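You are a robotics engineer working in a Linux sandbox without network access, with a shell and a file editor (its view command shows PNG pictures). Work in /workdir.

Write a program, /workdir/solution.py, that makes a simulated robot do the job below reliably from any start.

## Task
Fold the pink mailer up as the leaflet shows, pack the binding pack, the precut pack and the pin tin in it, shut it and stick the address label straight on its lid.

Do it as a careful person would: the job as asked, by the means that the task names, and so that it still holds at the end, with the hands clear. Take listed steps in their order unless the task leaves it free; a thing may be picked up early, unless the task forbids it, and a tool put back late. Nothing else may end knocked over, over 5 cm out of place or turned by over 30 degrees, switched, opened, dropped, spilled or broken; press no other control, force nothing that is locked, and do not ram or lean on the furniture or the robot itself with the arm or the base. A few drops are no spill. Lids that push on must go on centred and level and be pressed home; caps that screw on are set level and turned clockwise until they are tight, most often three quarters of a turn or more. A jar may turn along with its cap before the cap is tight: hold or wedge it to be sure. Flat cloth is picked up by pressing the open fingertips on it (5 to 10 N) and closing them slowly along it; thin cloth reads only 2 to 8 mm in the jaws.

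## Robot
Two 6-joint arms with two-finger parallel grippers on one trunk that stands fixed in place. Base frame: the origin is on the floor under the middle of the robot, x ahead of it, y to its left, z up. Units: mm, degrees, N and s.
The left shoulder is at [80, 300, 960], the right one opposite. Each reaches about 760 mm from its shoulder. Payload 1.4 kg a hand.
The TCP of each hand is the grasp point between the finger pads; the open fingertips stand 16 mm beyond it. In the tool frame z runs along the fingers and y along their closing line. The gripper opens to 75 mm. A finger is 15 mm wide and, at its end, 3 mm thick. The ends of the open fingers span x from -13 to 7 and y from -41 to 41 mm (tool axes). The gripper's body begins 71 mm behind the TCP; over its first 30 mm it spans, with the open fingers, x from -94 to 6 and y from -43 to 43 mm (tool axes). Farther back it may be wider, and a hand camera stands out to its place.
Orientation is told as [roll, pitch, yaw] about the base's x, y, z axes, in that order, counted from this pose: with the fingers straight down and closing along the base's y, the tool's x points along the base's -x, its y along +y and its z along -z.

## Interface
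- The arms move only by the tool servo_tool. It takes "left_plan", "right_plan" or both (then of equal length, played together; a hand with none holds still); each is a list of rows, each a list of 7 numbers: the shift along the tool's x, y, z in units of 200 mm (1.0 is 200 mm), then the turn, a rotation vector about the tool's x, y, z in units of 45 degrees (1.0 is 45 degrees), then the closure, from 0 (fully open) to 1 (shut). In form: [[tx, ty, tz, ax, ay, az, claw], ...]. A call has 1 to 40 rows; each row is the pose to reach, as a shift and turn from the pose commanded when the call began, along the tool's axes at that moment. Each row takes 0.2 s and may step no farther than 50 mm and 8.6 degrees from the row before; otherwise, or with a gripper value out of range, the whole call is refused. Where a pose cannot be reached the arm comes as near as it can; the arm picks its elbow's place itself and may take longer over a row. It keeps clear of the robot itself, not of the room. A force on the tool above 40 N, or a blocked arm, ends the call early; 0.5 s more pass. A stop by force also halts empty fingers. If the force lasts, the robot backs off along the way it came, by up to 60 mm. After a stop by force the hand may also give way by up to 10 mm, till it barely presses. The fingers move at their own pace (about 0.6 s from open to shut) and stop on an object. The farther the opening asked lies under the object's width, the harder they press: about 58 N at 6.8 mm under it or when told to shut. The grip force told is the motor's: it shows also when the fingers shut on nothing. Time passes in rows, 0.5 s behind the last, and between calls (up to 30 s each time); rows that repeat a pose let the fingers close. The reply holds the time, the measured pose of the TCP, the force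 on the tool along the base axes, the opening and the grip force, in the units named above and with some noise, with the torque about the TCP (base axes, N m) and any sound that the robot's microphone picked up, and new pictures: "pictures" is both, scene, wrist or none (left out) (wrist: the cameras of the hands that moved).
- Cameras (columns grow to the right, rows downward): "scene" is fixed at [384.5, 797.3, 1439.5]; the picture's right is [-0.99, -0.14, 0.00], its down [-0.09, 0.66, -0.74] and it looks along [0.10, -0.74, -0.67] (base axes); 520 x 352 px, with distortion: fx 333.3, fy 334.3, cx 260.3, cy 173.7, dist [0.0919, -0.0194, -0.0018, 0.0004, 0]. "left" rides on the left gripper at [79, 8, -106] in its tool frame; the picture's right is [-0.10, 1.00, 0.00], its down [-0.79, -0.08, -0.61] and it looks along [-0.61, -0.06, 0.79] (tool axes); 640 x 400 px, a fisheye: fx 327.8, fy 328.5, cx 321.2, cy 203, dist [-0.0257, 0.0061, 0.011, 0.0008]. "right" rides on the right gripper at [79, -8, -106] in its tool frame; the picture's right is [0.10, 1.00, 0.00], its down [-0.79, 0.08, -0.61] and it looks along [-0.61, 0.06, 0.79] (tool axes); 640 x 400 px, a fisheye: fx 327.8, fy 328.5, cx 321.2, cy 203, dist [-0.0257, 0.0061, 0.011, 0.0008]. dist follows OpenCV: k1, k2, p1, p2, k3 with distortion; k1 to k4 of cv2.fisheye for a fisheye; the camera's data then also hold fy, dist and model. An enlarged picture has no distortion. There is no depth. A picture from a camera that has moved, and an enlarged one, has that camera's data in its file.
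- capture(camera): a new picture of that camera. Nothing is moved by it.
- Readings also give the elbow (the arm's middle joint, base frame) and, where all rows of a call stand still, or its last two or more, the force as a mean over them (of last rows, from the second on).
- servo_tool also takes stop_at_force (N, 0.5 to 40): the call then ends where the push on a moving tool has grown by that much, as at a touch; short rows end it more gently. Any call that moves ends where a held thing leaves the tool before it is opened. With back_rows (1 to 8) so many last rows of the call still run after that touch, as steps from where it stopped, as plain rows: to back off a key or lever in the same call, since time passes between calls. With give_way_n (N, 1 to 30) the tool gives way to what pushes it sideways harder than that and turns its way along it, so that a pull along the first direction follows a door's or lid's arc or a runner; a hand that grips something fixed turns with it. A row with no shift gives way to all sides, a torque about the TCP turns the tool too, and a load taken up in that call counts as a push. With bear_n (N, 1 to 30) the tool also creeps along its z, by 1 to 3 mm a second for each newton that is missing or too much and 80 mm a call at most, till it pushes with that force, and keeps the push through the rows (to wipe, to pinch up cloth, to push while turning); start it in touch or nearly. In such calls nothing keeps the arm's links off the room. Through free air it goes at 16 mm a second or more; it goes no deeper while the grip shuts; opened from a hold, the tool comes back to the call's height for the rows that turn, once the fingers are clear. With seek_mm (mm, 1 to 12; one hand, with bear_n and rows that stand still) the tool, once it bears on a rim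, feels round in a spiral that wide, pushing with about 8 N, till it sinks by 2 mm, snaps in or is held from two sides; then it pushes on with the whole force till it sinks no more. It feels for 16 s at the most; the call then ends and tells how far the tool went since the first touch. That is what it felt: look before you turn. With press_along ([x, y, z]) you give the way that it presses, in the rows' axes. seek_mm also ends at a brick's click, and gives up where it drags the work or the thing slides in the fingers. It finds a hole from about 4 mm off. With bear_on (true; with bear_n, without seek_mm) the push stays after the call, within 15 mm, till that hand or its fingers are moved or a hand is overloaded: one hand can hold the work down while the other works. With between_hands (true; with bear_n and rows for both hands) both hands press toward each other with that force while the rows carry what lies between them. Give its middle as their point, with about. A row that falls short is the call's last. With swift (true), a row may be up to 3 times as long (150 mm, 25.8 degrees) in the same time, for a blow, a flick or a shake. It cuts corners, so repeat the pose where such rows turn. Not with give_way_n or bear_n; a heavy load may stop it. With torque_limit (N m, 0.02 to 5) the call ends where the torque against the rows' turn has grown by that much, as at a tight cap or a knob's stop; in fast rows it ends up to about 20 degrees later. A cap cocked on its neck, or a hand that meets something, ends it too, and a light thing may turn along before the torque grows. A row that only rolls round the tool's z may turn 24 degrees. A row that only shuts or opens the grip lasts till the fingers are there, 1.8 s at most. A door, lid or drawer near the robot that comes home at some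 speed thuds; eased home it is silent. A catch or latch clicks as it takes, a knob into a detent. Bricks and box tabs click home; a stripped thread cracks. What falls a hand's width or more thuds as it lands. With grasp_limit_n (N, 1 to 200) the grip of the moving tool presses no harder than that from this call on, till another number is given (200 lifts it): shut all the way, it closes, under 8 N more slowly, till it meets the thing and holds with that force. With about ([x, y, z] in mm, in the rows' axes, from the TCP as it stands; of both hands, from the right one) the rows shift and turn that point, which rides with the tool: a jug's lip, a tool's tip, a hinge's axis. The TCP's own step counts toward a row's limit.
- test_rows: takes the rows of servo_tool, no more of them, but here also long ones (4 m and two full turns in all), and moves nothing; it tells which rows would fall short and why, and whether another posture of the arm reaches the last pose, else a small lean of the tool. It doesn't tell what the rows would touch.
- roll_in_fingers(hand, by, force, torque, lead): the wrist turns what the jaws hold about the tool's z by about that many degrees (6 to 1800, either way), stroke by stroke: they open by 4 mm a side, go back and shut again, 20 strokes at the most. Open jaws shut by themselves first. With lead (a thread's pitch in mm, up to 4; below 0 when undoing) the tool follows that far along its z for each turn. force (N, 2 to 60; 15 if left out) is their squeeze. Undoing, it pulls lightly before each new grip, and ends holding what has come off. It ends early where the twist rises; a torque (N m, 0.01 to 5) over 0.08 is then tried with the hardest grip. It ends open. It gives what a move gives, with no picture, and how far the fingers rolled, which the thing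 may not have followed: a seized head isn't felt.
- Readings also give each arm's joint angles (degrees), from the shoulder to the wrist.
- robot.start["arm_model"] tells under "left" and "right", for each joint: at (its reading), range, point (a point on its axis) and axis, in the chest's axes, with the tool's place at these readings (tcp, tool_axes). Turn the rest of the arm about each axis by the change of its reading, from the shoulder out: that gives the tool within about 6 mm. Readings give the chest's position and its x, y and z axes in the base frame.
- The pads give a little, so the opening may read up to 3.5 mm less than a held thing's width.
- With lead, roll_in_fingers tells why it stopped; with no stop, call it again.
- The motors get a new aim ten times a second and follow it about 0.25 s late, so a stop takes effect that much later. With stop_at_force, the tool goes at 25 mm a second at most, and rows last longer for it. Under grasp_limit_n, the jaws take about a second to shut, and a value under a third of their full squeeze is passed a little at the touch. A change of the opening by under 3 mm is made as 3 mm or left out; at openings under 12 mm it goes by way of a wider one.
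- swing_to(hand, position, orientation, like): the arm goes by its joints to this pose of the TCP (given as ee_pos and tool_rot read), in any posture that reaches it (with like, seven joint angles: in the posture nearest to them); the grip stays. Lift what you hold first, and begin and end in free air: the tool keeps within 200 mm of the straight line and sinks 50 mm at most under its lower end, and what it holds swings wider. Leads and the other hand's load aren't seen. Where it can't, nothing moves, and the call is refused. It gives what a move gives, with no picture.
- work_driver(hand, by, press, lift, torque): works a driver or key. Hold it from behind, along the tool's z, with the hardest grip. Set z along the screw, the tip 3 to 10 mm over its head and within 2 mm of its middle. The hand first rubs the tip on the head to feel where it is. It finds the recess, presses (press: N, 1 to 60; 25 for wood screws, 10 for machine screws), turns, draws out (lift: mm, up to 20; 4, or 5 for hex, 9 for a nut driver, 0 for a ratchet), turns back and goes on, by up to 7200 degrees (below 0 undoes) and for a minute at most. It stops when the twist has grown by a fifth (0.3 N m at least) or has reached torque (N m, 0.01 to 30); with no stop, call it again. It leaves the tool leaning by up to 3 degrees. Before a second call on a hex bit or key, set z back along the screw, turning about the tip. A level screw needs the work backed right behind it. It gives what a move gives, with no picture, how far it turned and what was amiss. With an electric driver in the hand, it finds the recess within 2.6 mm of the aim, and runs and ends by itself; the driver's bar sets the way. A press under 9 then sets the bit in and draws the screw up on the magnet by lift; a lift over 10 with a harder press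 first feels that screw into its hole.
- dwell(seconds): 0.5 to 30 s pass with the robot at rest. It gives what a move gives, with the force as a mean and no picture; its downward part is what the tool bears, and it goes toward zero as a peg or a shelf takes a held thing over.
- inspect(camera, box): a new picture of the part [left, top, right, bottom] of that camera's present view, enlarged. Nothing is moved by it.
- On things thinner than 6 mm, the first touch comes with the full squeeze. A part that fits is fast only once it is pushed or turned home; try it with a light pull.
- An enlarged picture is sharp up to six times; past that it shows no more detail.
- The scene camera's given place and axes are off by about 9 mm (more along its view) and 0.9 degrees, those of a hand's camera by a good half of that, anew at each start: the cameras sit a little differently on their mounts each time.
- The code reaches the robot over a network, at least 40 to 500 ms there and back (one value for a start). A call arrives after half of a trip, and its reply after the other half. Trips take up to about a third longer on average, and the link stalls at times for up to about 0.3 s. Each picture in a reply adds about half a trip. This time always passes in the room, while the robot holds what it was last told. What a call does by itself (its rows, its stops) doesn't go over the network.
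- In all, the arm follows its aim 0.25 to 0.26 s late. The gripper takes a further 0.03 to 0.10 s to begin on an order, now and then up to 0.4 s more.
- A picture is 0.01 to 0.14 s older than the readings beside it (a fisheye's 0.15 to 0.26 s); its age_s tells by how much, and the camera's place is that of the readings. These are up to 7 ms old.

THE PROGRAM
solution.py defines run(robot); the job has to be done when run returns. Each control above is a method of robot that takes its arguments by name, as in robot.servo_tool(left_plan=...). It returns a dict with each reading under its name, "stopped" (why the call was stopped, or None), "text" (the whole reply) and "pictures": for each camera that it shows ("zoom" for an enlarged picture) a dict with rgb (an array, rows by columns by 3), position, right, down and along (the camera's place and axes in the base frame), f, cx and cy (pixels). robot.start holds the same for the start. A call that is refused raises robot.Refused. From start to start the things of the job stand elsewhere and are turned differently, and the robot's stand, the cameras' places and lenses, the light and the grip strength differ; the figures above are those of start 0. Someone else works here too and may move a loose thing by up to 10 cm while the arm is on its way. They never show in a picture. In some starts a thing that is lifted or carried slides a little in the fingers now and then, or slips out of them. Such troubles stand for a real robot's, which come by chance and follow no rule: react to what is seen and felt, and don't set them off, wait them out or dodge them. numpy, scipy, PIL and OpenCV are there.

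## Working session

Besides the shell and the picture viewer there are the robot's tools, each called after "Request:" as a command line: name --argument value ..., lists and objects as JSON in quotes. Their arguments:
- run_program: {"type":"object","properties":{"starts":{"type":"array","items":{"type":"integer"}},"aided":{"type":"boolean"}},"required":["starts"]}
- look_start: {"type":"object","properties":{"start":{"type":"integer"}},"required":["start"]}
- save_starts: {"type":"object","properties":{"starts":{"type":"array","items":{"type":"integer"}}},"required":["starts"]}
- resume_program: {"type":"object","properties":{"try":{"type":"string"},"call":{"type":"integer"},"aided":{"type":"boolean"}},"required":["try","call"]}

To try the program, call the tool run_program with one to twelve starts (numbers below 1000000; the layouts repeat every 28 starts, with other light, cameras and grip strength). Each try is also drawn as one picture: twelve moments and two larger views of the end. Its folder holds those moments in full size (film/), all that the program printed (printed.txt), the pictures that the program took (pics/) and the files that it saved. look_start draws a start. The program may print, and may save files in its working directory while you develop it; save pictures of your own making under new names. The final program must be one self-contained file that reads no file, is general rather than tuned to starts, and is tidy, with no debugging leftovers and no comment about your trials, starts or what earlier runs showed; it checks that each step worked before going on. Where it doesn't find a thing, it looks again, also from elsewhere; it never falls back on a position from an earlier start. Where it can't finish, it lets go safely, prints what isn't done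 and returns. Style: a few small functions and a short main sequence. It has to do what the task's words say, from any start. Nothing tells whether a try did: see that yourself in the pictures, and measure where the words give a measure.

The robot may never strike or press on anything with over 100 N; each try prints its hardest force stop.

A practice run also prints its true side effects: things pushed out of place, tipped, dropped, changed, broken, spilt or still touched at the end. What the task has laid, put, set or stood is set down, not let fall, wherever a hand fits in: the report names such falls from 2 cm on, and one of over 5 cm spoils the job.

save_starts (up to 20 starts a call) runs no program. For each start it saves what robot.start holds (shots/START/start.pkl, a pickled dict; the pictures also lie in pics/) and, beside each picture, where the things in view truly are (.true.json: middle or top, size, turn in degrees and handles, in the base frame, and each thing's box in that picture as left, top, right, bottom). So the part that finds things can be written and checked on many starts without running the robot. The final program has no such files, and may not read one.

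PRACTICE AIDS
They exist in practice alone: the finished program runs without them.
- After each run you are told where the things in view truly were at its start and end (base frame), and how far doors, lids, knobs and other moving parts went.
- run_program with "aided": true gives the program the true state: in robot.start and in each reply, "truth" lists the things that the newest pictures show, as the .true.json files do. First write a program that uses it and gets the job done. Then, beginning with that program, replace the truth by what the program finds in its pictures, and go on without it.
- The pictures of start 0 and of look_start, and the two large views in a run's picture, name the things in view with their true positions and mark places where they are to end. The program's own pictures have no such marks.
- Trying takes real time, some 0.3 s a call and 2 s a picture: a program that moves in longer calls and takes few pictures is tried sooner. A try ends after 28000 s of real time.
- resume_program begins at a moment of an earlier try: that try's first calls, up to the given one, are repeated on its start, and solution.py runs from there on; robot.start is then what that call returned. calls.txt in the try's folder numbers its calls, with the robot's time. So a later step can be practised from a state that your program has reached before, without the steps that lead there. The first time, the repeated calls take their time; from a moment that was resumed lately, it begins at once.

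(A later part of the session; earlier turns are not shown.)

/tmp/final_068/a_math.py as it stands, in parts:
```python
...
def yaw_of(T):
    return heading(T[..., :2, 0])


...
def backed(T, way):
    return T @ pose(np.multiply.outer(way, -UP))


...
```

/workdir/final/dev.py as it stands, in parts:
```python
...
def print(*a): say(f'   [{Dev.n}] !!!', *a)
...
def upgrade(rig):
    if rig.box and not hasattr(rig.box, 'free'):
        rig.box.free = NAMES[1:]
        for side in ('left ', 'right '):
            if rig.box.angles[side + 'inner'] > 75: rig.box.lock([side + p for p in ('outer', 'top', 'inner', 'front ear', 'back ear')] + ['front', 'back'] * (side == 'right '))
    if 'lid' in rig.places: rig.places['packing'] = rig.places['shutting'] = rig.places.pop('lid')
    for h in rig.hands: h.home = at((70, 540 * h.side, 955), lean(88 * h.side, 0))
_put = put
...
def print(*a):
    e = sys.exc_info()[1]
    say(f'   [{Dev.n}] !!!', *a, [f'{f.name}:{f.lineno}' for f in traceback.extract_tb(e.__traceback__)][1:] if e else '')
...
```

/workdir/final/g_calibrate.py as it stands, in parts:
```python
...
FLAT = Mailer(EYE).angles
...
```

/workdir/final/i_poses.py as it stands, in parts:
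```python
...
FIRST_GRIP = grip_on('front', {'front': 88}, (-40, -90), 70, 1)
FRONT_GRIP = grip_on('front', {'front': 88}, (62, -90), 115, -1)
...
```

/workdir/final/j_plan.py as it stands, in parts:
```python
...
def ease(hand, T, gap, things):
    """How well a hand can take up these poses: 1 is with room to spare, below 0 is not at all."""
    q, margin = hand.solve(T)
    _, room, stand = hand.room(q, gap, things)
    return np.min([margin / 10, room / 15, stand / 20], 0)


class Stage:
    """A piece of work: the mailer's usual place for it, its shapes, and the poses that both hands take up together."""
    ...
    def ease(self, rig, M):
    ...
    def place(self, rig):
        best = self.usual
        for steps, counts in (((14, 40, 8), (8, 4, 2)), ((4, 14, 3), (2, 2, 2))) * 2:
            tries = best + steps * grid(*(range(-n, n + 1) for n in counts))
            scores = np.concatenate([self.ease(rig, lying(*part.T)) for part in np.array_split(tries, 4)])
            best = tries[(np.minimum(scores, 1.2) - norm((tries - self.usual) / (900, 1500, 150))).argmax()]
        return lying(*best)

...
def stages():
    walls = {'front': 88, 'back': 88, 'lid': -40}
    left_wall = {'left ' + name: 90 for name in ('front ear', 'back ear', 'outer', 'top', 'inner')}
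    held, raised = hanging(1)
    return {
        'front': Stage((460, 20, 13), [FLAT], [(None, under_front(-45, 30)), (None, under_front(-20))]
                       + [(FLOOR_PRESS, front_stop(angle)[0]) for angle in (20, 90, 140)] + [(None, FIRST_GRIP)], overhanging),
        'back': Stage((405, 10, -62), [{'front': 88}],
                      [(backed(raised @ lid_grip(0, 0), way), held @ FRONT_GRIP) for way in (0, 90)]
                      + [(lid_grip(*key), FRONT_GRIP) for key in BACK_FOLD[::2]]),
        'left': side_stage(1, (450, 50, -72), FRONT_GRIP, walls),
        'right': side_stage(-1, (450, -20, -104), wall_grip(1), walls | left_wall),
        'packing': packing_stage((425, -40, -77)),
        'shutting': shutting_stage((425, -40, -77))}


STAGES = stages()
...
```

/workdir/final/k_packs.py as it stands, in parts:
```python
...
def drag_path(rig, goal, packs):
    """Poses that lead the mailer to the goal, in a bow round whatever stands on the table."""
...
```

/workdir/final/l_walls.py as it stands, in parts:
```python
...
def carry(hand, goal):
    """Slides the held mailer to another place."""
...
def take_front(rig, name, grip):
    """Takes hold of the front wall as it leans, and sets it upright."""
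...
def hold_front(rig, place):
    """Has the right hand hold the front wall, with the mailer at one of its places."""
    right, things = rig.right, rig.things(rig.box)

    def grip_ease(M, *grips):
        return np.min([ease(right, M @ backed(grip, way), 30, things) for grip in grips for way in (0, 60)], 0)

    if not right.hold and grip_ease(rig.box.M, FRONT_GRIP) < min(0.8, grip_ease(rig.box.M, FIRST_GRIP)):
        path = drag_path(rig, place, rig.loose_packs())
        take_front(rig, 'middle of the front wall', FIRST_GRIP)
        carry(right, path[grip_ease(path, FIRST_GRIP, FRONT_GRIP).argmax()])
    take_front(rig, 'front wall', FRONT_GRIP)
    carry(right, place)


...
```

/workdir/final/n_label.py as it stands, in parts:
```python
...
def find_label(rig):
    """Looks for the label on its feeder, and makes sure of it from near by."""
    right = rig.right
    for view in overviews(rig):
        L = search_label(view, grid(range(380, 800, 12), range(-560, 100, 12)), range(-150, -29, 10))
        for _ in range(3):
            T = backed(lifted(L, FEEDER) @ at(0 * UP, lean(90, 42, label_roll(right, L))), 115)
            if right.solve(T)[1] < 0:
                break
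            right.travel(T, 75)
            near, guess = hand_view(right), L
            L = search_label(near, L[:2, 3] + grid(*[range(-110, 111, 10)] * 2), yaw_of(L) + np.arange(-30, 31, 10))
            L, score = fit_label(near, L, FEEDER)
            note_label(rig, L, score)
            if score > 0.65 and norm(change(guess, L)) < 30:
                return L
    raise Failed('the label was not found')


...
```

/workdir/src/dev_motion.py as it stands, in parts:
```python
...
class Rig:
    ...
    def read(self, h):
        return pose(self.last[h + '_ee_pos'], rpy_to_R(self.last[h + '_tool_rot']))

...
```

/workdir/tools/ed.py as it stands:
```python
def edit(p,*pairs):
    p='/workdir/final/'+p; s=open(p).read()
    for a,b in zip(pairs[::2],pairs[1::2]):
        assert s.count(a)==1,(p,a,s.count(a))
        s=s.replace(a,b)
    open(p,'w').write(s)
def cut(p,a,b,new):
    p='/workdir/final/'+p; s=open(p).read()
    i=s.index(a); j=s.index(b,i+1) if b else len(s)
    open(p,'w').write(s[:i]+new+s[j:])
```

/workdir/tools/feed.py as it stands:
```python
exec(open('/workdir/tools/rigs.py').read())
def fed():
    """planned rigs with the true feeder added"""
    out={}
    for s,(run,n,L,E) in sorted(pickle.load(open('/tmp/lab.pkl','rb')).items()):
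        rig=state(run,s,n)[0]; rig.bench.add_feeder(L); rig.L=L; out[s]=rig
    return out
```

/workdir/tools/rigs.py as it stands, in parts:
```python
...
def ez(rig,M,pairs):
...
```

```bash
cd /workdir && cat > /tmp/e3.py <<'EOF'
exec(open('/workdir/tools/feed.py').read())
from multiprocessing import Pool
R=fed()
H=Stage((430,10,-32),[{'front':88}],[(None,backed(g,w)) for g in (FIRST_GRIP,FRONT_GRIP) for w in (0,60)])
def one(s):
    rig=R[s]
    P={n:STAGES[n].place(rig) for n in ('front','back')}
    M=H.place(rig)
    for p in rig.packs: p.T=None
    rig.box.M=P['front']; rig.box.angles=FLAT|{'front':82}
    things=rig.things(rig.box); right=rig.right
    def ge(M,*grips,ways=(0,60)): return np.min([ease(right, M @ backed(grip, way), 30, things) for grip in grips for way in ways], 0)
    path=drag_path(rig,P['back'],[]); B=path[ge(path,FIRST_GRIP,FRONT_GRIP).argmax()]
    p1=drag_path(rig,M,[]); rig.box.M=M; p2=drag_path(rig,P['back'],[])
    f=lambda M: np.int32([*M[:2,3],yaw_of(M)]).tolist()
    return f"{s:2d} front {f(P['front'])} back {f(P['back'])} onpath {f(B)} {H.ease(rig,B):.1f} {ez(rig,B,H.pairs)} stage {f(M)} {H.ease(rig,M):.1f} ways {ge(p1,FIRST_GRIP,ways=(0,)).min():.1f} {ge(p2,FRONT_GRIP,ways=(0,)).min():.1f}"
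with Pool(2) as p:
    for o in p.map(one,list(R)): print(o)
EOF
python3 /tmp/e3.py
```

```text
 0 front [478, 46, 8] back [419, 130, -49] onpath [422, 121, -44] 0.4 r12/80 | r4/80 | r14/95 | r7/96 stage [398, 116, -40] 1.2 ways 1.7 1.8
 1 front [390, 20, 13] back [337, -72, -72] onpath [342, -60, -54] 0.6 r9/14 | r6/38 | r15/99 | r10/99 stage [378, 90, -40] 1.2 ways 1.2 1.6
 2 front [488, 20, 13] back [405, 10, -62] onpath [415, 6, -49] 1.2 r16/79 | r13/81 | r16/99 | r12/99 stage [406, 90, -40] 1.2 ways 1.9 1.6
 3 front [436, 22, 13] back [405, 10, -62] onpath [406, 7, -52] 1.2 r14/74 | r12/78 | r17/99 | r13/99 stage [408, 106, -42] 1.2 ways 1.9 1.6
 4 front [492, 22, 13] back [405, 10, -62] onpath [413, 7, -52] 1.1 r14/80 | r11/84 | r17/99 | r14/99 stage [430, 78, -45] 1.2 ways 1.9 1.6
 5 front [548, -6, 13] back [461, 50, -54] onpath [463, 46, -51] 1.2 r18/99 | r14/99 | r17/99 | r12/99 stage [462, 22, -54] 1.3 ways 1.7 1.7
 6 front [484, 18, 13] back [395, -30, -62] onpath [400, -28, -55] 1.1 r14/71 | r11/78 | r16/99 | r11/99 stage [408, 106, -42] 1.2 ways 1.9 1.6
 7 front [432, -60, 13] back [373, -42, -70] onpath [343, -53, -52] 0.6 r10/12 | r7/37 | r14/99 | r9/99 stage [382, 90, -40] 1.2 ways 1.7 1.6
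 8 front [496, 8, 10] back [405, 10, -62] onpath [386, 4, -49] -0.9 r14/47 | r11/59 | r16/99 | r12/99 stage [430, 78, -45] 1.3 ways 1.8 1.6
 9 front [372, 72, 13] back [311, -56, -78] onpath [298, 4, -24] -1.1 r34/-22 | r30/32 | r-7/99 | r-11/99 stage [374, 116, -40] 1.2 ways 0.7 1.5
10 front [436, 22, 13] back [405, 10, -62] onpath [406, 7, -52] 1.2 r16/68 | r13/78 | r16/99 | r12/99 stage [404, 102, -43] 1.2 ways 1.9 1.6
11 front [480, -20, 13] back [407, 34, -59] onpath [390, 23, -50] 0.8 r14/57 | r12/63 | r17/99 | r13/99 stage [398, 78, -45] 1.2 ways 1.8 1.6
12 front [482, 126, 10] back [415, 48, -57] onpath [419, 52, -51] 1.3 r15/79 | r13/83 | r18/99 | r15/99 stage [412, 90, -45] 1.2 ways 1.7 1.5
13 front [498, 58, 13] back [409, 10, -62] onpath [390, 42, -49] -0.9 r16/42 | r13/56 | r16/99 | r12/99 stage [412, 76, -51] 1.2 ways 1.4 2.0
14 front [440, 124, 13] back [407, 34, -59] onpath [408, 41, -50] 1.2 r15/75 | r12/77 | r18/99 | r14/99 stage [398, 106, -42] 1.2 ways 1.9 1.6
15 front [530, -46, 13] back [447, 64, -54] onpath [449, 58, -51] 1.4 r17/99 | r14/99 | r18/99 | r15/99 stage [450, 50, -51] 1.4 ways 1.8 1.7
16 front [436, 22, 13] back [405, 10, -62] onpath [406, 7, -52] 1.2 r16/70 | r13/78 | r16/99 | r12/99 stage [404, 102, -43] 1.2 ways 1.9 1.6
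17 front [540, 22, 13] back [453, 8, -57] onpath [455, 7, -54] 1.2 r15/99 | r12/99 | r18/99 | r15/99 stage [454, 22, -51] 1.3 ways 1.7 1.7
19 front [498, 74, 10] back [419, 130, -49] onpath [404, 120, -41] 0.3 r18/58 | r9/63 | r17/99 | r8/99 stage [412, 104, -45] 0.8 ways 1.5 1.9
20 front [440, 44, 13] back [403, -58, -65] onpath [404, -49, -55] 1.1 r14/78 | r11/81 | r15/99 | r11/99 stage [396, 90, -40] 1.2 ways 1.8 1.6
23 front [450, 8, 13] back [405, 10, -62] onpath [407, 5, -52] 1.2 r15/70 | r12/77 | r17/99 | r13/99 stage [416, 78, -45] 1.2 ways 1.8 1.6
25 front [534, 20, 13] back [443, 22, -57] onpath [438, 20, -54] 0.4 r16/99 | r13/99 | r17/99 | r13/99 stage [450, 50, -51] 1.3 ways 1.8 1.6
26 front [390, 86, 13] back [325, -42, -75] onpath [300, -27, -60] -0.9 r-5/-18 | r-8/28 | r30/54 | r25/88 stage [382, 88, -43] 1.2 ways 1.3 1.6
```

```bash
cd /workdir && python3 - <<'EOF'
exec(open('tools/ed.py').read())
cut('l_walls.py','    right, things = rig.right, rig.things(rig.box)\n',"    take_front(rig, 'front wall', FRONT_GRIP)",'''    right = rig.right
    if not right.hold and ease(right, rig.box.M @ FRONT_GRIP, 30, rig.things(rig.box)) < 0.6:
        take_front(rig, 'middle of the front wall', FIRST_GRIP)
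        carry(right, rig.places['regrip'])
''')
edit('j_plan.py',"        'back': Stage(","""        'regrip': Stage((410, 20, -50), [{'front': 88}],
                        [(None, backed(grip, way)) for grip in (FIRST_GRIP, FRONT_GRIP) for way in (0, 60)]),
        'back': Stage(""")
edit('dev.py',"    for h in rig.hands: h.home","    if rig.places and 'regrip' not in rig.places: rig.places['regrip'] = STAGES['regrip'].place(rig)\n    for h in rig.hands: h.home")
EOF
tools/b.sh exp/f0.py; sed -i 's/^H=.*/H=STAGES["regrip"]/' /tmp/e3.py; sed -i 's/ onpath.*pairs)} stage/ stage/' /tmp/e3.py; python3 /tmp/e3.py
```

```text
 0 front [478, 46, 8] back [419, 130, -49] stage [404, 114, -42] 1.3 ways 1.6 1.9
 1 front [390, 20, 13] back [337, -72, -72] stage [394, 58, -45] 1.2 ways 1.6 1.7
 2 front [488, 20, 13] back [405, 10, -62] stage [416, 6, -50] 1.2 ways 1.5 1.7
 3 front [436, 22, 13] back [405, 10, -62] stage [408, 34, -50] 1.3 ways 1.5 1.7
 4 front [492, 22, 13] back [405, 10, -62] stage [410, 20, -50] 1.2 ways 1.6 1.6
 5 front [548, -6, 13] back [461, 50, -54] stage [466, 36, -52] 1.3 ways 1.8 1.6
 6 front [484, 18, 13] back [395, -30, -62] stage [408, 32, -50] 1.3 ways 1.6 1.7
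 7 front [432, -60, 13] back [373, -42, -70] stage [414, 20, -50] 1.2 ways 1.5 1.7
 8 front [496, 8, 10] back [405, 10, -62] stage [410, 20, -50] 1.2 ways 1.5 1.7
 9 front [372, 72, 13] back [311, -56, -78] stage [364, 46, -45] 1.1 ways 0.4 1.6
10 front [436, 22, 13] back [405, 10, -62] stage [406, 32, -50] 1.2 ways 1.6 1.6
11 front [480, -20, 13] back [407, 34, -59] stage [402, 32, -50] 1.2 ways 1.6 1.6
12 front [482, 126, 10] back [415, 48, -57] stage [402, 46, -50] 1.2 ways 1.6 1.7
13 front [498, 58, 13] back [409, 10, -62] stage [410, -20, -58] 1.1 ways 1.4 1.6
14 front [440, 124, 13] back [407, 34, -59] stage [408, 32, -50] 1.2 ways 1.7 1.6
15 front [530, -46, 13] back [447, 64, -54] stage [448, 46, -50] 1.2 ways 1.9 1.5
16 front [436, 22, 13] back [405, 10, -62] stage [408, 46, -50] 1.3 ways 1.5 1.7
17 front [540, 22, 13] back [453, 8, -57] stage [452, 18, -53] 1.2 ways 1.5 1.9
19 front [498, 74, 10] back [419, 130, -49] stage [410, 114, -42] 0.8 ways 1.8 1.7
20 front [440, 44, 13] back [403, -58, -65] stage [412, 6, -50] 1.2 ways 1.5 1.6
23 front [450, 8, 13] back [405, 10, -62] stage [408, 34, -50] 1.2 ways 1.5 1.7
25 front [534, 20, 13] back [443, 22, -57] stage [448, 32, -53] 1.3 ways 1.7 1.6
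26 front [390, 86, 13] back [325, -42, -75] stage [390, 72, -45] 1.2 ways 1.5 1.6
```

Request:
run_program --starts '[0,3,7,8,11,9,26,18,21,22,24,27]' --aided true

```text
start 0: the program ran to its end; ended at 1614 s after 764 calls; force stops 0; side effects: none; picture: runs/071_start0/film.png
truly, at the start (base frame, mm): pink mailer middle [422.0, 185.0, 741.0], turned -55.0 degrees; binding pack middle [431.0, -166.0, 748.0], turned -86.0 degrees; pink mailer inside top [426.0, 188.0, 742.0], turned -55.0 degrees; precut pack middle [394.0, 427.0, 748.0], turned -115.0 degrees; pin tin middle [560.0, 399.0, 750.0], turned 129.0 degrees; address label middle [585.0, -149.0, 815.0], turned -86.0 degrees; pink mailer left wall top middle [333.0, 315.0, 741.0], turned to -0.0 degrees (shut 90.0, open 0.0); pink mailer left outer wall middle [352.0, 288.0, 741.0], turned to 0.0 degrees (shut 90.0, open 0.0); pink mailer left inner wall middle [314.0, 342.0, 741.0], turned to -0.0 degrees (shut 90.0, open 0.0); pink mailer left front ear middle [284.0, 232.0, 741.0], turned to -0.0 degrees (shut 90.0, open 0.0); pink mailer right front ear middle [416.0, 39.0, 741.0], turned to -0.0 degrees (shut 90.0, open 0.0); pink mailer left back ear middle [428.0, 332.0, 741.0], turned to 0.0 degrees (shut 90.0, open 0.0); pink mailer front wall middle [349.0, 135.0, 741.0], turned to 0.0 degrees (shut 90.0, open 0.0); pink mailer back wall middle [496.0, 236.0, 741.0], turned to -0.0 degrees (shut 90.0, open 0.0); pink mailer left lid wing middle [508.0, 376.0, 741.0], turned to -0.0 degrees (shut 90.0, open 0.0); pink mailer right outer wall middle [493.0, 83.0, 741.0], turned to -0.0 degrees (shut 90.0, open 0.0)
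truly, at the end (base frame, mm): pink mailer middle [391.0, 58.0, 741.0], turned -82.0 degrees; binding pack middle [404.0, 54.0, 750.0], turned -172.0 degrees; pink mailer inside top [395.0, 59.0, 742.0], turned -82.0 degrees; precut pack middle [388.0, 107.0, 750.0], turned 95.0 degrees; pin tin middle [399.0, 13.0, 750.0], turned 6.0 degrees; address label middle [585.0, -149.0, 815.0], turned -86.0 degrees; cone pin middle [460.0, -525.0, 784.0], turned -90.0 degrees
truly, parts that move: pink mailer left wall top turns from 90 (shut) to 0 (open) degrees: -0 at the start, -11.6 to 103.7 on the way, 89.3 at the end; pink mailer left outer wall turns from 90 (shut) to 0 (open) degrees: 0 at the start, -7.2 to 90.4 on the way, 89.6 at the end; pink mailer left inner wall turns from 90 (shut) to 0 (open) degrees: -0 at the start, -11.9 to 105.5 on the way, 91.1 at the end; pink mailer left front ear turns from 90 (shut) to 0 (open) degrees: -0 at the start, -0.6 to 147.3 on the way, 89.5 at the end; pink mailer right front ear turns from 90 (shut) to 0 (open) degrees: -0 at the start, -0.8 to 150.1 on the way, 89.5 at the end; pink mailer left back ear turns from 90 (shut) to 0 (open) degrees: 0 at the start, -80.6 to 141.8 on the way, 89.5 at the end; pink mailer front wall turns from 90 (shut) to 0 (open) degrees: 0 at the start, 0 to 137.3 on the way, 89.2 at the end; pink mailer back wall turns from 90 (shut) to 0 (open) degrees: -0 at the start, -2.3 to 134.2 on the way, 89 at the end

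start 3: the program ran to its end; ended at 1873 s after 929 calls; force stops 0; side effects: none; picture: runs/071_start3/film.png
truly, at the start (base frame, mm): pink mailer middle [418.0, 45.0, 741.0], turned -67.0 degrees; binding pack middle [386.0, -327.0, 748.0], turned -99.0 degrees; pink mailer inside top [422.0, 47.0, 742.0], turned -67.0 degrees; precut pack middle [388.0, 339.0, 748.0], turned -50.0 degrees; pin tin middle [493.0, 286.0, 748.0], turned -81.0 degrees; address label middle [609.0, -232.0, 815.0], turned -79.0 degrees; pink mailer left wall top middle [357.0, 191.0, 741.0], turned to 0.0 degrees (shut 90.0, open 0.0); pink mailer left inner wall middle [344.0, 221.0, 741.0], turned to 0.0 degrees (shut 90.0, open 0.0); pink mailer left outer wall middle [370.0, 160.0, 741.0], turned to -0.0 degrees (shut 90.0, open 0.0); pink mailer right front ear middle [382.0, -97.0, 741.0], turned to -0.0 degrees (shut 90.0, open 0.0); pink mailer left back ear middle [454.0, 187.0, 741.0], turned to 0.0 degrees (shut 90.0, open 0.0); pink mailer front wall middle [336.0, 10.0, 741.0], turned to 0.0 degrees (shut 90.0, open 0.0); pink mailer left front ear middle [292.0, 119.0, 741.0], turned to -0.0 degrees (shut 90.0, open 0.0); pink mailer right outer wall middle [466.0, -70.0, 741.0], turned to -0.0 degrees (shut 90.0, open 0.0); pink mailer right wall top middle [479.0, -100.0, 741.0], turned to 0.0 degrees (shut 90.0, open 0.0); pink mailer right inner wall middle [492.0, -131.0, 741.0], turned to 0.0 degrees (shut 90.0, open 0.0)
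truly, at the end (base frame, mm): pink mailer middle [431.0, -41.0, 741.0], turned -79.0 degrees; address label middle [430.0, -42.0, 802.0], turned -77.0 degrees; cone pin middle [410.0, -575.0, 784.0], turned -90.0 degrees; cone pin middle [455.0, -575.0, 784.0], turned -90.0 degrees
truly, parts that move: pink mailer left wall top turns from 90 (shut) to 0 (open) degrees: 0 at the start, -10.4 to 103.6 on the way, 88.6 at the end; pink mailer left inner wall turns from 90 (shut) to 0 (open) degrees: 0 at the start, -10.7 to 108 on the way, 90.7 at the end; pink mailer left outer wall turns from 90 (shut) to 0 (open) degrees: -0 at the start, -7.2 to 90.4 on the way, 89.6 at the end; pink mailer right front ear turns from 90 (shut) to 0 (open) degrees: -0 at the start, -1.4 to 149.5 on the way, 89.5 at the end; pink mailer left back ear turns from 90 (shut) to 0 (open) degrees: 0 at the start, -79.5 to 141.2 on the way, 89.5 at the end; pink mailer front wall turns from 90 (shut) to 0 (open) degrees: 0 at the start, 0 to 138.9 on the way, 89.4 at the end; pink mailer left front ear turns from 90 (shut) to 0 (open) degrees: -0 at the start, -2.9 to 147.7 on the way, 89.5 at the end; pink mailer right outer wall turns from 90 (shut) to 0 (open) degrees: -0 at the start, -0 to 90.4 on the way, 89.6 at the end

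start 7: the program ran to its end; ended at 2296 s after 1053 calls; force stops 0; side effects: none; picture: runs/071_start7/film.png
truly, at the start (base frame, mm): pink mailer middle [409.0, 27.0, 741.0], turned -96.0 degrees; binding pack middle [378.0, -269.0, 748.0], turned -110.0 degrees; pink mailer inside top [413.0, 27.0, 742.0], turned -96.0 degrees; precut pack middle [617.0, 316.0, 748.0], turned -100.0 degrees; pin tin middle [555.0, 191.0, 748.0], turned 94.0 degrees; address label middle [594.0, -274.0, 815.0], turned -126.0 degrees; pink mailer right front ear middle [310.0, -80.0, 741.0], turned to -0.0 degrees (shut 90.0, open 0.0); pink mailer right wall top middle [393.0, -130.0, 741.0], turned to 0.0 degrees (shut 90.0, open 0.0); pink mailer right inner wall middle [390.0, -162.0, 741.0], turned to 0.0 degrees (shut 90.0, open 0.0); pink mailer right outer wall middle [397.0, -96.0, 741.0], turned to -0.0 degrees (shut 90.0, open 0.0); pink mailer front wall middle [320.0, 36.0, 741.0], turned to 0.0 degrees (shut 90.0, open 0.0); pink mailer right back ear middle [485.0, -97.0, 741.0], turned to 0.0 degrees (shut 90.0, open 0.0); pink mailer back wall middle [498.0, 19.0, 741.0], turned to -0.0 degrees (shut 90.0, open 0.0); pink mailer right lid wing middle [577.0, -98.0, 741.0], turned to 0.0 degrees (shut 90.0, open 0.0); pink mailer left front ear middle [333.0, 152.0, 741.0], turned to -0.0 degrees (shut 90.0, open 0.0); pink mailer left outer wall middle [421.0, 151.0, 741.0], turned to -0.0 degrees (shut 90.0, open 0.0)
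truly, at the end (base frame, mm): pink mailer middle [457.0, -67.0, 741.0], turned -73.0 degrees; address label middle [456.0, -71.0, 802.0], turned -73.0 degrees; cone pin middle [410.0, -575.0, 784.0], turned -90.0 degrees; cone pin middle [455.0, -575.0, 784.0], turned -90.0 degrees
truly, parts that move: pink mailer right front ear turns from 90 (shut) to 0 (open) degrees: -0 at the start, -0.2 to 146.2 on the way, 89.5 at the end; pink mailer right wall top turns from 90 (shut) to 0 (open) degrees: 0 at the start, 0 to 104.1 on the way, 87.8 at the end; pink mailer right inner wall turns from 90 (shut) to 0 (open) degrees: 0 at the start, 0 to 105.3 on the way, 91.5 at the end; pink mailer right outer wall turns from 90 (shut) to 0 (open) degrees: -0 at the start, -0 to 90.4 on the way, 89.6 at the end; pink mailer front wall turns from 90 (shut) to 0 (open) degrees: 0 at the start, 0 to 136.5 on the way, 89.5 at the end; pink mailer right back ear turns from 90 (shut) to 0 (open) degrees: 0 at the start, -79.8 to 143.9 on the way, 89.5 at the end; pink mailer back wall turns from 90 (shut) to 0 (open) degrees: -0 at the start, -2.4 to 132.3 on the way, 90.9 at the end; pink mailer right lid wing turns from 90 (shut) to 0 (open) degrees: 0 at the start, 0 to 149.7 on the way, 89.1 at the end

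start 8: the program ran to its end; ended at 1977 s after 899 calls; force stops 0; side effects: none; picture: runs/071_start8/film.png
truly, at the start (base frame, mm): pink mailer middle [487.0, 9.0, 741.0], turned 42.0 degrees; binding pack middle [484.0, -243.0, 748.0], turned 89.0 degrees; pink mailer inside top [484.0, 12.0, 742.0], turned 42.0 degrees; precut pack middle [506.0, 271.0, 748.0], turned -34.0 degrees; pin tin middle [510.0, 362.0, 748.0], turned 30.0 degrees; address label middle [612.0, -223.0, 815.0], turned -60.0 degrees; pink mailer left inner wall middle [345.0, -118.0, 741.0], turned to 0.0 degrees (shut 90.0, open 0.0); pink mailer left wall top middle [369.0, -96.0, 741.0], turned to 0.0 degrees (shut 90.0, open 0.0); pink mailer left outer wall middle [394.0, -74.0, 741.0], turned to -0.0 degrees (shut 90.0, open 0.0); pink mailer left back ear middle [341.0, -3.0, 741.0], turned to 0.0 degrees (shut 90.0, open 0.0); pink mailer left front ear middle [458.0, -134.0, 741.0], turned to -0.0 degrees (shut 90.0, open 0.0); pink mailer left lid wing middle [286.0, 70.0, 741.0], turned to 0.0 degrees (shut 90.0, open 0.0); pink mailer back wall middle [427.0, 76.0, 741.0], turned to -0.0 degrees (shut 90.0, open 0.0); pink mailer tuck flap middle [311.0, 205.0, 741.0], turned to -0.0 degrees (shut 90.0, open 0.0); pink mailer lid middle [368.0, 142.0, 741.0], turned to -0.0 degrees (shut 90.0, open 0.0); pink mailer front wall middle [546.0, -57.0, 741.0], turned to 0.0 degrees (shut 90.0, open 0.0)
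truly, at the end (base frame, mm): pink mailer middle [429.0, -39.0, 741.0], turned -80.0 degrees; address label middle [430.0, -38.0, 802.0], turned -78.0 degrees; cone pin middle [460.0, -525.0, 784.0], turned -90.0 degrees
truly, parts that move: pink mailer left inner wall turns from 90 (shut) to 0 (open) degrees: 0 at the start, -12.5 to 106.9 on the way, 90.8 at the end; pink mailer left wall top turns from 90 (shut) to 0 (open) degrees: 0 at the start, -12.3 to 103.7 on the way, 88.5 at the end; pink mailer left outer wall turns from 90 (shut) to 0 (open) degrees: -0 at the start, -8.1 to 90.4 on the way, 89.6 at the end; pink mailer left back ear turns from 90 (shut) to 0 (open) degrees: 0 at the start, -80 to 145.5 on the way, 89.5 at the end; pink mailer left front ear turns from 90 (shut) to 0 (open) degrees: -0 at the start, -1.6 to 147.6 on the way, 89.5 at the end; pink mailer left lid wing turns from 90 (shut) to 0 (open) degrees: 0 at the start, 0 to 154.8 on the way, 92.1 at the end; pink mailer back wall turns from 90 (shut) to 0 (open) degrees: -0 at the start, -2.2 to 124 on the way, 91.1 at the end; pink mailer tuck flap turns from 90 (shut) to 0 (open) degrees: -0 at the start, -0 to 121.4 on the way, 88.6 at the end

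start 11: the program ran to its end; ended at 706 s after 325 calls; force stops 0; side effects: none; picture: runs/071_start11/film.png
truly, at the start (base frame, mm): pink mailer middle [426.0, 197.0, 741.0], turned -119.0 degrees; binding pack middle [483.0, -181.0, 748.0], turned -104.0 degrees; pink mailer inside top [430.0, 195.0, 742.0], turned -119.0 degrees; precut pack middle [360.0, 398.0, 748.0], turned 22.0 degrees; pin tin middle [560.0, 390.0, 749.0], turned -129.0 degrees; address label middle [600.0, -227.0, 815.0], turned -83.0 degrees; pink mailer right inner wall middle [335.0, 29.0, 741.0], turned to 0.0 degrees (shut 90.0, open 0.0); pink mailer right wall top middle [351.0, 58.0, 741.0], turned to 0.0 degrees (shut 90.0, open 0.0); pink mailer right outer wall middle [367.0, 87.0, 741.0], turned to -0.0 degrees (shut 90.0, open 0.0); pink mailer right front ear middle [293.0, 136.0, 741.0], turned to -0.0 degrees (shut 90.0, open 0.0); pink mailer right back ear middle [447.0, 52.0, 741.0], turned to 0.0 degrees (shut 90.0, open 0.0); pink mailer front wall middle [348.0, 239.0, 741.0], turned to -0.0 degrees (shut 90.0, open 0.0); pink mailer left front ear middle [405.0, 341.0, 741.0], turned to -0.0 degrees (shut 90.0, open 0.0); pink mailer right lid wing middle [532.0, 15.0, 741.0], turned to 0.0 degrees (shut 90.0, open 0.0); pink mailer left outer wall middle [486.0, 306.0, 741.0], turned to -0.0 degrees (shut 90.0, open 0.0); pink mailer back wall middle [505.0, 153.0, 741.0], turned to -0.0 degrees (shut 90.0, open 0.0)
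truly, at the end (base frame, mm): pink mailer middle [426.0, 197.0, 741.0], turned -119.0 degrees; binding pack middle [698.0, -351.0, 748.0], turned 180.0 degrees; pink mailer inside top [430.0, 195.0, 742.0], turned -119.0 degrees; precut pack middle [360.0, 398.0, 748.0], turned 22.0 degrees; pin tin middle [560.0, 390.0, 749.0], turned -129.0 degrees; address label middle [600.0, -227.0, 815.0], turned -83.0 degrees; cone pin middle [460.0, -525.0, 784.0], turned -90.0 degrees
truly, parts that move: pink mailer right inner wall turns from 90 (shut) to 0 (open) degrees: 0 at the start, 0 to 0 on the way, 0 at the end; pink mailer right wall top turns from 90 (shut) to 0 (open) degrees: 0 at the start, 0 to 0 on the way, 0 at the end; pink mailer right outer wall turns from 90 (shut) to 0 (open) degrees: -0 at the start, -0 to -0 on the way, -0 at the end; pink mailer right front ear turns from 90 (shut) to 0 (open) degrees: -0 at the start, -0 to -0 on the way, -0 at the end; pink mailer right back ear turns from 90 (shut) to 0 (open) degrees: 0 at the start, 0 to 0 on the way, 0 at the end; pink mailer front wall turns from 90 (shut) to 0 (open) degrees: -0 at the start, -0 to -0 on the way, -0 at the end; pink mailer left front ear turns from 90 (shut) to 0 (open) degrees: -0 at the start, -0 to -0 on the way, -0 at the end; pink mailer right lid wing turns from 90 (shut) to 0 (open) degrees: 0 at the start, 0 to 0 on the way, 0 at the end

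start 9: the program ran to its end; ended at 1665 s after 807 calls; force stops 0; side effects: none; picture: runs/071_start9/film.png
truly, at the start (base frame, mm): pink mailer middle [302.0, 57.0, 741.0], turned -106.0 degrees; binding pack middle [380.0, -232.0, 748.0], turned -132.0 degrees; pink mailer inside top [306.0, 56.0, 742.0], turned -106.0 degrees; precut pack middle [236.0, 280.0, 748.0], turned 64.0 degrees; pin tin middle [336.0, 408.0, 748.0], turned -98.0 degrees; address label middle [502.0, -260.0, 815.0], turned -116.0 degrees; pink mailer right back ear middle [353.0, -80.0, 741.0], turned to 0.0 degrees (shut 90.0, open 0.0); pink mailer right outer wall middle [266.0, -62.0, 741.0], turned to -0.0 degrees (shut 90.0, open 0.0); pink mailer right wall top middle [257.0, -94.0, 741.0], turned to 0.0 degrees (shut 90.0, open 0.0); pink mailer right inner wall middle [248.0, -126.0, 741.0], turned to 0.0 degrees (shut 90.0, open 0.0); pink mailer right lid wing middle [443.0, -98.0, 741.0], turned to 0.0 degrees (shut 90.0, open 0.0); pink mailer back wall middle [388.0, 32.0, 741.0], turned to -0.0 degrees (shut 90.0, open 0.0); pink mailer right front ear middle [184.0, -30.0, 741.0], turned to -0.0 degrees (shut 90.0, open 0.0); pink mailer lid middle [472.0, 7.0, 741.0], turned to -0.0 degrees (shut 90.0, open 0.0); pink mailer left outer wall middle [337.0, 176.0, 741.0], turned to -0.0 degrees (shut 90.0, open 0.0); pink mailer left front ear middle [250.0, 194.0, 741.0], turned to -0.0 degrees (shut 90.0, open 0.0)
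truly, at the end (base frame, mm): pink mailer middle [367.0, 35.0, 741.0], turned -90.0 degrees; binding pack middle [371.0, 29.0, 750.0], turned -179.0 degrees; pink mailer inside top [371.0, 35.0, 742.0], turned -90.0 degrees; precut pack middle [369.0, 83.0, 750.0], turned -89.0 degrees; pin tin middle [368.0, -13.0, 750.0], turned -179.0 degrees; address label middle [502.0, -260.0, 815.0], turned -116.0 degrees; cone pin middle [360.0, -525.0, 784.0], turned -90.0 degrees; cone pin middle [405.0, -525.0, 784.0], turned -90.0 degrees; cone pin middle [450.0, -525.0, 784.0], turned -90.0 degrees
truly, parts that move: pink mailer right back ear turns from 90 (shut) to 0 (open) degrees: 0 at the start, -79.9 to 144 on the way, 89.5 at the end; pink mailer right outer wall turns from 90 (shut) to 0 (open) degrees: -0 at the start, -0 to 90.4 on the way, 89.6 at the end; pink mailer right wall top turns from 90 (shut) to 0 (open) degrees: 0 at the start, 0 to 104.2 on the way, 88.1 at the end; pink mailer right inner wall turns from 90 (shut) to 0 (open) degrees: 0 at the start, 0 to 106.7 on the way, 92.2 at the end; pink mailer right lid wing turns from 90 (shut) to 0 (open) degrees: 0 at the start, 0 to 1.4 on the way, 1.2 at the end; pink mailer back wall turns from 90 (shut) to 0 (open) degrees: -0 at the start, -2.4 to 128.5 on the way, 89 at the end; pink mailer right front ear turns from 90 (shut) to 0 (open) degrees: -0 at the start, -0.3 to 146.9 on the way, 89.5 at the end; pink mailer lid turns from 90 (shut) to 0 (open) degrees: -0 at the start, -85.4 to 22 on the way, -44.4 at the end

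start 26: the program ran to its end; ended at 1751 s after 956 calls; force stops 0; side effects: none; picture: runs/071_start26/film.png
truly, at the start (base frame, mm): pink mailer middle [325.0, 30.0, 741.0], turned -82.0 degrees; binding pack middle [300.0, -320.0, 748.0], turned -119.0 degrees; pink mailer inside top [329.0, 31.0, 742.0], turned -82.0 degrees; precut pack middle [403.0, 320.0, 748.0], turned -30.0 degrees; pin tin middle [500.0, 272.0, 748.0], turned 75.0 degrees; address label middle [511.0, -244.0, 815.0], turned -81.0 degrees; pink mailer right wall top middle [348.0, -126.0, 741.0], turned to 0.0 degrees (shut 90.0, open 0.0); pink mailer right outer wall middle [343.0, -93.0, 741.0], turned to -0.0 degrees (shut 90.0, open 0.0); pink mailer right front ear middle [255.0, -98.0, 741.0], turned to -0.0 degrees (shut 90.0, open 0.0); pink mailer right inner wall middle [353.0, -158.0, 741.0], turned to 0.0 degrees (shut 90.0, open 0.0); pink mailer left outer wall middle [307.0, 153.0, 741.0], turned to -0.0 degrees (shut 90.0, open 0.0); pink mailer left wall top middle [302.0, 186.0, 741.0], turned to 0.0 degrees (shut 90.0, open 0.0); pink mailer left inner wall middle [298.0, 219.0, 741.0], turned to 0.0 degrees (shut 90.0, open 0.0); pink mailer left front ear middle [221.0, 133.0, 741.0], turned to -0.0 degrees (shut 90.0, open 0.0); pink mailer right back ear middle [429.0, -73.0, 741.0], turned to 0.0 degrees (shut 90.0, open 0.0); pink mailer left back ear middle [395.0, 159.0, 741.0], turned to 0.0 degrees (shut 90.0, open 0.0)
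truly, at the end (base frame, mm): pink mailer middle [429.0, -56.0, 741.0], turned -65.0 degrees; address label middle [427.0, -61.0, 802.0], turned -65.0 degrees; cone pin middle [360.0, -525.0, 784.0], turned -90.0 degrees; cone pin middle [405.0, -525.0, 784.0], turned -90.0 degrees; cone pin middle [450.0, -525.0, 784.0], turned -90.0 degrees
truly, parts that move: pink mailer right wall top turns from 90 (shut) to 0 (open) degrees: 0 at the start, 0 to 104.1 on the way, 88.2 at the end; pink mailer right outer wall turns from 90 (shut) to 0 (open) degrees: -0 at the start, -0 to 90.4 on the way, 89.6 at the end; pink mailer right front ear turns from 90 (shut) to 0 (open) degrees: -0 at the start, -0.3 to 144.8 on the way, 89.5 at the end; pink mailer right inner wall turns from 90 (shut) to 0 (open) degrees: 0 at the start, 0 to 105.6 on the way, 91.1 at the end; pink mailer left outer wall turns from 90 (shut) to 0 (open) degrees: -0 at the start, -7.9 to 90.4 on the way, 89.6 at the end; pink mailer left wall top turns from 90 (shut) to 0 (open) degrees: 0 at the start, -13.2 to 102.7 on the way, 89.3 at the end; pink mailer left inner wall turns from 90 (shut) to 0 (open) degrees: 0 at the start, -13.6 to 107 on the way, 90.1 at the end; pink mailer left front ear turns from 90 (shut) to 0 (open) degrees: -0 at the start, -0.5 to 148.2 on the way, 89.5 at the end

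start 18: the program ran to its end; ended at 2062 s after 1020 calls; force stops 0; side effects: none; picture: runs/071_start18/film.png
truly, at the start (base frame, mm): pink mailer middle [417.0, -24.0, 741.0], turned -108.0 degrees; binding pack middle [514.0, -300.0, 748.0], turned 110.0 degrees; pink mailer inside top [421.0, -25.0, 742.0], turned -108.0 degrees; precut pack middle [312.0, 255.0, 748.0], turned 119.0 degrees; pin tin middle [404.0, 249.0, 748.0], turned -178.0 degrees; address label middle [615.0, -317.0, 815.0], turned -85.0 degrees; pink mailer left front ear middle [369.0, 114.0, 741.0], turned to -0.0 degrees (shut 90.0, open 0.0); pink mailer front wall middle [332.0, 3.0, 741.0], turned to 0.0 degrees (shut 90.0, open 0.0); pink mailer left outer wall middle [455.0, 95.0, 741.0], turned to -0.0 degrees (shut 90.0, open 0.0); pink mailer left wall top middle [465.0, 127.0, 741.0], turned to 0.0 degrees (shut 90.0, open 0.0); pink mailer left inner wall middle [475.0, 158.0, 741.0], turned to 0.0 degrees (shut 90.0, open 0.0); cone pin middle [410.0, -625.0, 784.0], turned -90.0 degrees; cone pin middle [455.0, -625.0, 784.0], turned -90.0 degrees; pink mailer right front ear middle [298.0, -108.0, 741.0], turned to -0.0 degrees (shut 90.0, open 0.0); pink mailer left back ear middle [537.0, 61.0, 741.0], turned to 0.0 degrees (shut 90.0, open 0.0); thread guide middle [485.0, -528.0, 753.0], turned -180.0 degrees
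truly, at the end (base frame, mm): address label middle [435.0, -58.0, 802.0], turned -72.0 degrees; cone pin middle [410.0, -625.0, 784.0], turned -90.0 degrees
truly, parts that move: pink mailer left front ear turns from 90 (shut) to 0 (open) degrees: -0 at the start, -2.2 to 146.9 on the way, 89.5 at the end; pink mailer front wall turns from 90 (shut) to 0 (open) degrees: 0 at the start, 0 to 138.4 on the way, 89.7 at the end; pink mailer left outer wall turns from 90 (shut) to 0 (open) degrees: -0 at the start, -8.5 to 90.4 on the way, 89.6 at the end; pink mailer left wall top turns from 90 (shut) to 0 (open) degrees: 0 at the start, -13.3 to 103.7 on the way, 88.7 at the end; pink mailer left inner wall turns from 90 (shut) to 0 (open) degrees: 0 at the start, -13.6 to 108 on the way, 90.6 at the end; pink mailer right front ear turns from 90 (shut) to 0 (open) degrees: -0 at the start, -1.3 to 150.6 on the way, 89.5 at the end; pink mailer left back ear turns from 90 (shut) to 0 (open) degrees: 0 at the start, -80.9 to 149.5 on the way, 89.5 at the end; pink mailer right inner wall turns from 90 (shut) to 0 (open) degrees: 0 at the start, 0 to 107.8 on the way, 91.2 at the end

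start 21: the program ran to its end; ended at 2194 s after 1073 calls; force stops 0; side effects: none; picture: runs/071_start21/film.png
truly, at the start (base frame, mm): pink mailer middle [380.0, 23.0, 741.0], turned -72.0 degrees; binding pack middle [491.0, -290.0, 748.0], turned 175.0 degrees; pink mailer inside top [384.0, 24.0, 742.0], turned -72.0 degrees; precut pack middle [364.0, 417.0, 748.0], turned -139.0 degrees; pin tin middle [412.0, 329.0, 748.0], turned 108.0 degrees; address label middle [601.0, -290.0, 815.0], turned -66.0 degrees; pink mailer right front ear middle [333.0, -115.0, 741.0], turned to -0.0 degrees (shut 90.0, open 0.0); pink mailer front wall middle [296.0, -4.0, 741.0], turned to 0.0 degrees (shut 90.0, open 0.0); pink mailer right outer wall middle [419.0, -95.0, 741.0], turned to -0.0 degrees (shut 90.0, open 0.0); pink mailer right wall top middle [429.0, -127.0, 741.0], turned to 0.0 degrees (shut 90.0, open 0.0); pink mailer right inner wall middle [439.0, -158.0, 741.0], turned to 0.0 degrees (shut 90.0, open 0.0); pink mailer left wall top middle [332.0, 173.0, 741.0], turned to 0.0 degrees (shut 90.0, open 0.0); pink mailer left outer wall middle [342.0, 142.0, 741.0], turned to -0.0 degrees (shut 90.0, open 0.0); pink mailer left inner wall middle [322.0, 205.0, 741.0], turned to 0.0 degrees (shut 90.0, open 0.0); pink mailer left front ear middle [261.0, 107.0, 741.0], turned to -0.0 degrees (shut 90.0, open 0.0); pink mailer right back ear middle [500.0, -61.0, 741.0], turned to 0.0 degrees (shut 90.0, open 0.0)
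truly, at the end (base frame, mm): pink mailer middle [450.0, -65.0, 741.0], turned -74.0 degrees; address label middle [451.0, -65.0, 802.0], turned -73.0 degrees; cone pin middle [410.0, -575.0, 784.0], turned -90.0 degrees
truly, parts that move: pink mailer right front ear turns from 90 (shut) to 0 (open) degrees: -0 at the start, -1.4 to 147.2 on the way, 89.5 at the end; pink mailer front wall turns from 90 (shut) to 0 (open) degrees: 0 at the start, 0 to 137.8 on the way, 89.6 at the end; pink mailer right outer wall turns from 90 (shut) to 0 (open) degrees: -0 at the start, -0 to 90.4 on the way, 89.6 at the end; pink mailer right wall top turns from 90 (shut) to 0 (open) degrees: 0 at the start, 0 to 104 on the way, 87.7 at the end; pink mailer right inner wall turns from 90 (shut) to 0 (open) degrees: 0 at the start, 0 to 108.2 on the way, 91.7 at the end; pink mailer left wall top turns from 90 (shut) to 0 (open) degrees: 0 at the start, -12.1 to 103.6 on the way, 89.7 at the end; pink mailer left outer wall turns from 90 (shut) to 0 (open) degrees: -0 at the start, -7.6 to 90.4 on the way, 89.6 at the end; pink mailer left inner wall turns from 90 (shut) to 0 (open) degrees: 0 at the start, -12.5 to 108 on the way, 89.7 at the end

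start 22: the program ran to its end; ended at 1861 s after 948 calls; force stops 0; side effects: none; picture: runs/071_start22/film.png
truly, at the start (base frame, mm): pink mailer middle [410.0, 107.0, 741.0], turned -94.0 degrees; binding pack middle [388.0, -349.0, 748.0], turned -93.0 degrees; pink mailer inside top [414.0, 107.0, 742.0], turned -94.0 degrees; precut pack middle [647.0, 327.0, 748.0], turned -62.0 degrees; pin tin middle [411.0, 309.0, 750.0], turned -84.0 degrees; address label middle [641.0, -188.0, 815.0], turned -118.0 degrees; pink mailer right front ear middle [314.0, -3.0, 741.0], turned to -0.0 degrees (shut 90.0, open 0.0); pink mailer front wall middle [321.0, 113.0, 741.0], turned to 0.0 degrees (shut 90.0, open 0.0); pink mailer right inner wall middle [397.0, -83.0, 741.0], turned to 0.0 degrees (shut 90.0, open 0.0); pink mailer right wall top middle [399.0, -50.0, 741.0], turned to 0.0 degrees (shut 90.0, open 0.0); pink mailer right outer wall middle [401.0, -17.0, 741.0], turned to -0.0 degrees (shut 90.0, open 0.0); pink mailer left front ear middle [331.0, 230.0, 741.0], turned to -0.0 degrees (shut 90.0, open 0.0); pink mailer left outer wall middle [419.0, 231.0, 741.0], turned to -0.0 degrees (shut 90.0, open 0.0); pink mailer left wall top middle [422.0, 264.0, 741.0], turned to -0.0 degrees (shut 90.0, open 0.0); pink mailer right back ear middle [490.0, -16.0, 741.0], turned to 0.0 degrees (shut 90.0, open 0.0); pink mailer back wall middle [500.0, 101.0, 741.0], turned to -0.0 degrees (shut 90.0, open 0.0)
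truly, at the end (base frame, mm): address label middle [431.0, -45.0, 802.0], turned -77.0 degrees; cone pin middle [460.0, -575.0, 784.0], turned -90.0 degrees
truly, parts that move: pink mailer right front ear turns from 90 (shut) to 0 (open) degrees: -0 at the start, -1.2 to 145.8 on the way, 89.5 at the end; pink mailer front wall turns from 90 (shut) to 0 (open) degrees: 0 at the start, 0 to 139.1 on the way, 89.3 at the end; pink mailer right inner wall turns from 90 (shut) to 0 (open) degrees: 0 at the start, 0 to 105.9 on the way, 91.8 at the end; pink mailer right wall top turns from 90 (shut) to 0 (open) degrees: 0 at the start, 0 to 104.2 on the way, 87.6 at the end; pink mailer right outer wall turns from 90 (shut) to 0 (open) degrees: -0 at the start, -0 to 90.4 on the way, 89.6 at the end; pink mailer left front ear turns from 90 (shut) to 0 (open) degrees: -0 at the start, -3.3 to 148.7 on the way, 89.5 at the end; pink mailer left outer wall turns from 90 (shut) to 0 (open) degrees: -0 at the start, -7.2 to 90.4 on the way, 89.6 at the end; pink mailer left wall top turns from 90 (shut) to 0 (open) degrees: -0 at the start, -10.4 to 103.6 on the way, 88.6 at the end

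start 24: the program ran to its end; ended at 1688 s after 927 calls; force stops 0; side effects: none; picture: runs/071_start24/film.png
truly, at the start (base frame, mm): pink mailer middle [418.0, -95.0, 741.0], turned -96.0 degrees; binding pack middle [470.0, -377.0, 748.0], turned 119.0 degrees; pink mailer inside top [422.0, -96.0, 742.0], turned -96.0 degrees; precut pack middle [350.0, 247.0, 748.0], turned -153.0 degrees; pin tin middle [545.0, 120.0, 748.0], turned 16.0 degrees; address label middle [575.0, -387.0, 815.0], turned -123.0 degrees; cone pin middle [410.0, -675.0, 784.0], turned -90.0 degrees; pink mailer left front ear middle [342.0, 30.0, 741.0], turned to -0.0 degrees (shut 90.0, open 0.0); cone pin middle [455.0, -675.0, 784.0], turned -90.0 degrees; pink mailer front wall middle [329.0, -87.0, 741.0], turned to 0.0 degrees (shut 90.0, open 0.0); pink mailer left outer wall middle [430.0, 29.0, 741.0], turned to -0.0 degrees (shut 90.0, open 0.0); pink mailer left wall top middle [433.0, 62.0, 741.0], turned to 0.0 degrees (shut 90.0, open 0.0); thread guide middle [485.0, -578.0, 753.0], turned -180.0 degrees; pink mailer left inner wall middle [436.0, 94.0, 741.0], turned to 0.0 degrees (shut 90.0, open 0.0); cone pin middle [500.0, -675.0, 784.0], turned -90.0 degrees; square mast middle [550.0, -675.0, 834.0], turned -90.0 degrees
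truly, at the end (base frame, mm): address label middle [411.0, -49.0, 802.0], turned -77.0 degrees; cone pin middle [410.0, -675.0, 784.0], turned -90.0 degrees
truly, parts that move: pink mailer left front ear turns from 90 (shut) to 0 (open) degrees: -0 at the start, -1.4 to 146.9 on the way, 89.5 at the end; pink mailer front wall turns from 90 (shut) to 0 (open) degrees: 0 at the start, 0 to 137.9 on the way, 89.3 at the end; pink mailer left outer wall turns from 90 (shut) to 0 (open) degrees: -0 at the start, -6 to 90.4 on the way, 89.6 at the end; pink mailer left wall top turns from 90 (shut) to 0 (open) degrees: 0 at the start, -8.7 to 103.2 on the way, 88.6 at the end; pink mailer left inner wall turns from 90 (shut) to 0 (open) degrees: 0 at the start, -9.1 to 106.9 on the way, 90.9 at the end; pink mailer right inner wall turns from 90 (shut) to 0 (open) degrees: 0 at the start, 0 to 106.4 on the way, 91.8 at the end; pink mailer right wall top turns from 90 (shut) to 0 (open) degrees: 0 at the start, 0 to 104.1 on the way, 87.6 at the end; pink mailer right front ear turns from 90 (shut) to 0 (open) degrees: -0 at the start, -1.5 to 146.2 on the way, 89.5 at the end

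start 27: the program ran to its end; ended at 1268 s after 667 calls; force stops 0; side effects: none; picture: runs/071_start27/film.png
truly, at the start (base frame, mm): pink mailer middle [421.0, -76.0, 741.0], turned -65.0 degrees; binding pack middle [416.0, -397.0, 748.0], turned 78.0 degrees; pink mailer inside top [425.0, -74.0, 742.0], turned -65.0 degrees; precut pack middle [631.0, 191.0, 748.0], turned -82.0 degrees; pin tin middle [471.0, 300.0, 748.0], turned 11.0 degrees; address label middle [595.0, -379.0, 815.0], turned -84.0 degrees; cone pin middle [460.0, -625.0, 784.0], turned -90.0 degrees; cone pin middle [505.0, -625.0, 784.0], turned -90.0 degrees; thread guide middle [535.0, -528.0, 753.0], turned -180.0 degrees; cone pin middle [550.0, -625.0, 784.0], turned -90.0 degrees; pink mailer right front ear middle [392.0, -219.0, 741.0], turned to -0.0 degrees (shut 90.0, open 0.0); square mast middle [600.0, -625.0, 834.0], turned -90.0 degrees; pink mailer right inner wall middle [503.0, -248.0, 741.0], turned to 0.0 degrees (shut 90.0, open 0.0); pink mailer left inner wall middle [339.0, 97.0, 741.0], turned to 0.0 degrees (shut 90.0, open 0.0); pink mailer right wall top middle [489.0, -218.0, 741.0], turned to 0.0 degrees (shut 90.0, open 0.0)
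truly, at the end (base frame, mm): pink mailer middle [427.0, -14.0, 741.0], turned -76.0 degrees; binding pack middle [507.0, -419.0, 748.0], turned 82.0 degrees; pink mailer inside top [431.0, -13.0, 742.0], turned -76.0 degrees; pin tin middle [377.0, 476.0, 748.0], turned -58.0 degrees; address label middle [595.0, -379.0, 815.0], turned -84.0 degrees; cone pin middle [460.0, -625.0, 784.0], turned -90.0 degrees
truly, parts that move: pink mailer right front ear turns from 90 (shut) to 0 (open) degrees: -0 at the start, -1.5 to 147.1 on the way, 89.5 at the end; pink mailer right inner wall turns from 90 (shut) to 0 (open) degrees: 0 at the start, 0 to 107.5 on the way, 92.2 at the end; pink mailer left inner wall turns from 90 (shut) to 0 (open) degrees: 0 at the start, -9.7 to 106 on the way, 90.7 at the end; pink mailer right wall top turns from 90 (shut) to 0 (open) degrees: 0 at the start, 0 to 104 on the way, 88.1 at the end; pink mailer left outer wall turns from 90 (shut) to 0 (open) degrees: -0 at the start, -6.9 to 90.4 on the way, 89.6 at the end; pink mailer left wall top turns from 90 (shut) to 0 (open) degrees: 0 at the start, -9.5 to 103.2 on the way, 89.7 at the end; pink mailer left back ear turns from 90 (shut) to 0 (open) degrees: 0 at the start, -77.9 to 140.2 on the way, 89.5 at the end; pink mailer left front ear turns from 90 (shut) to 0 (open) degrees: -0 at the start, -2.2 to 149.2 on the way, 89.5 at the end
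```

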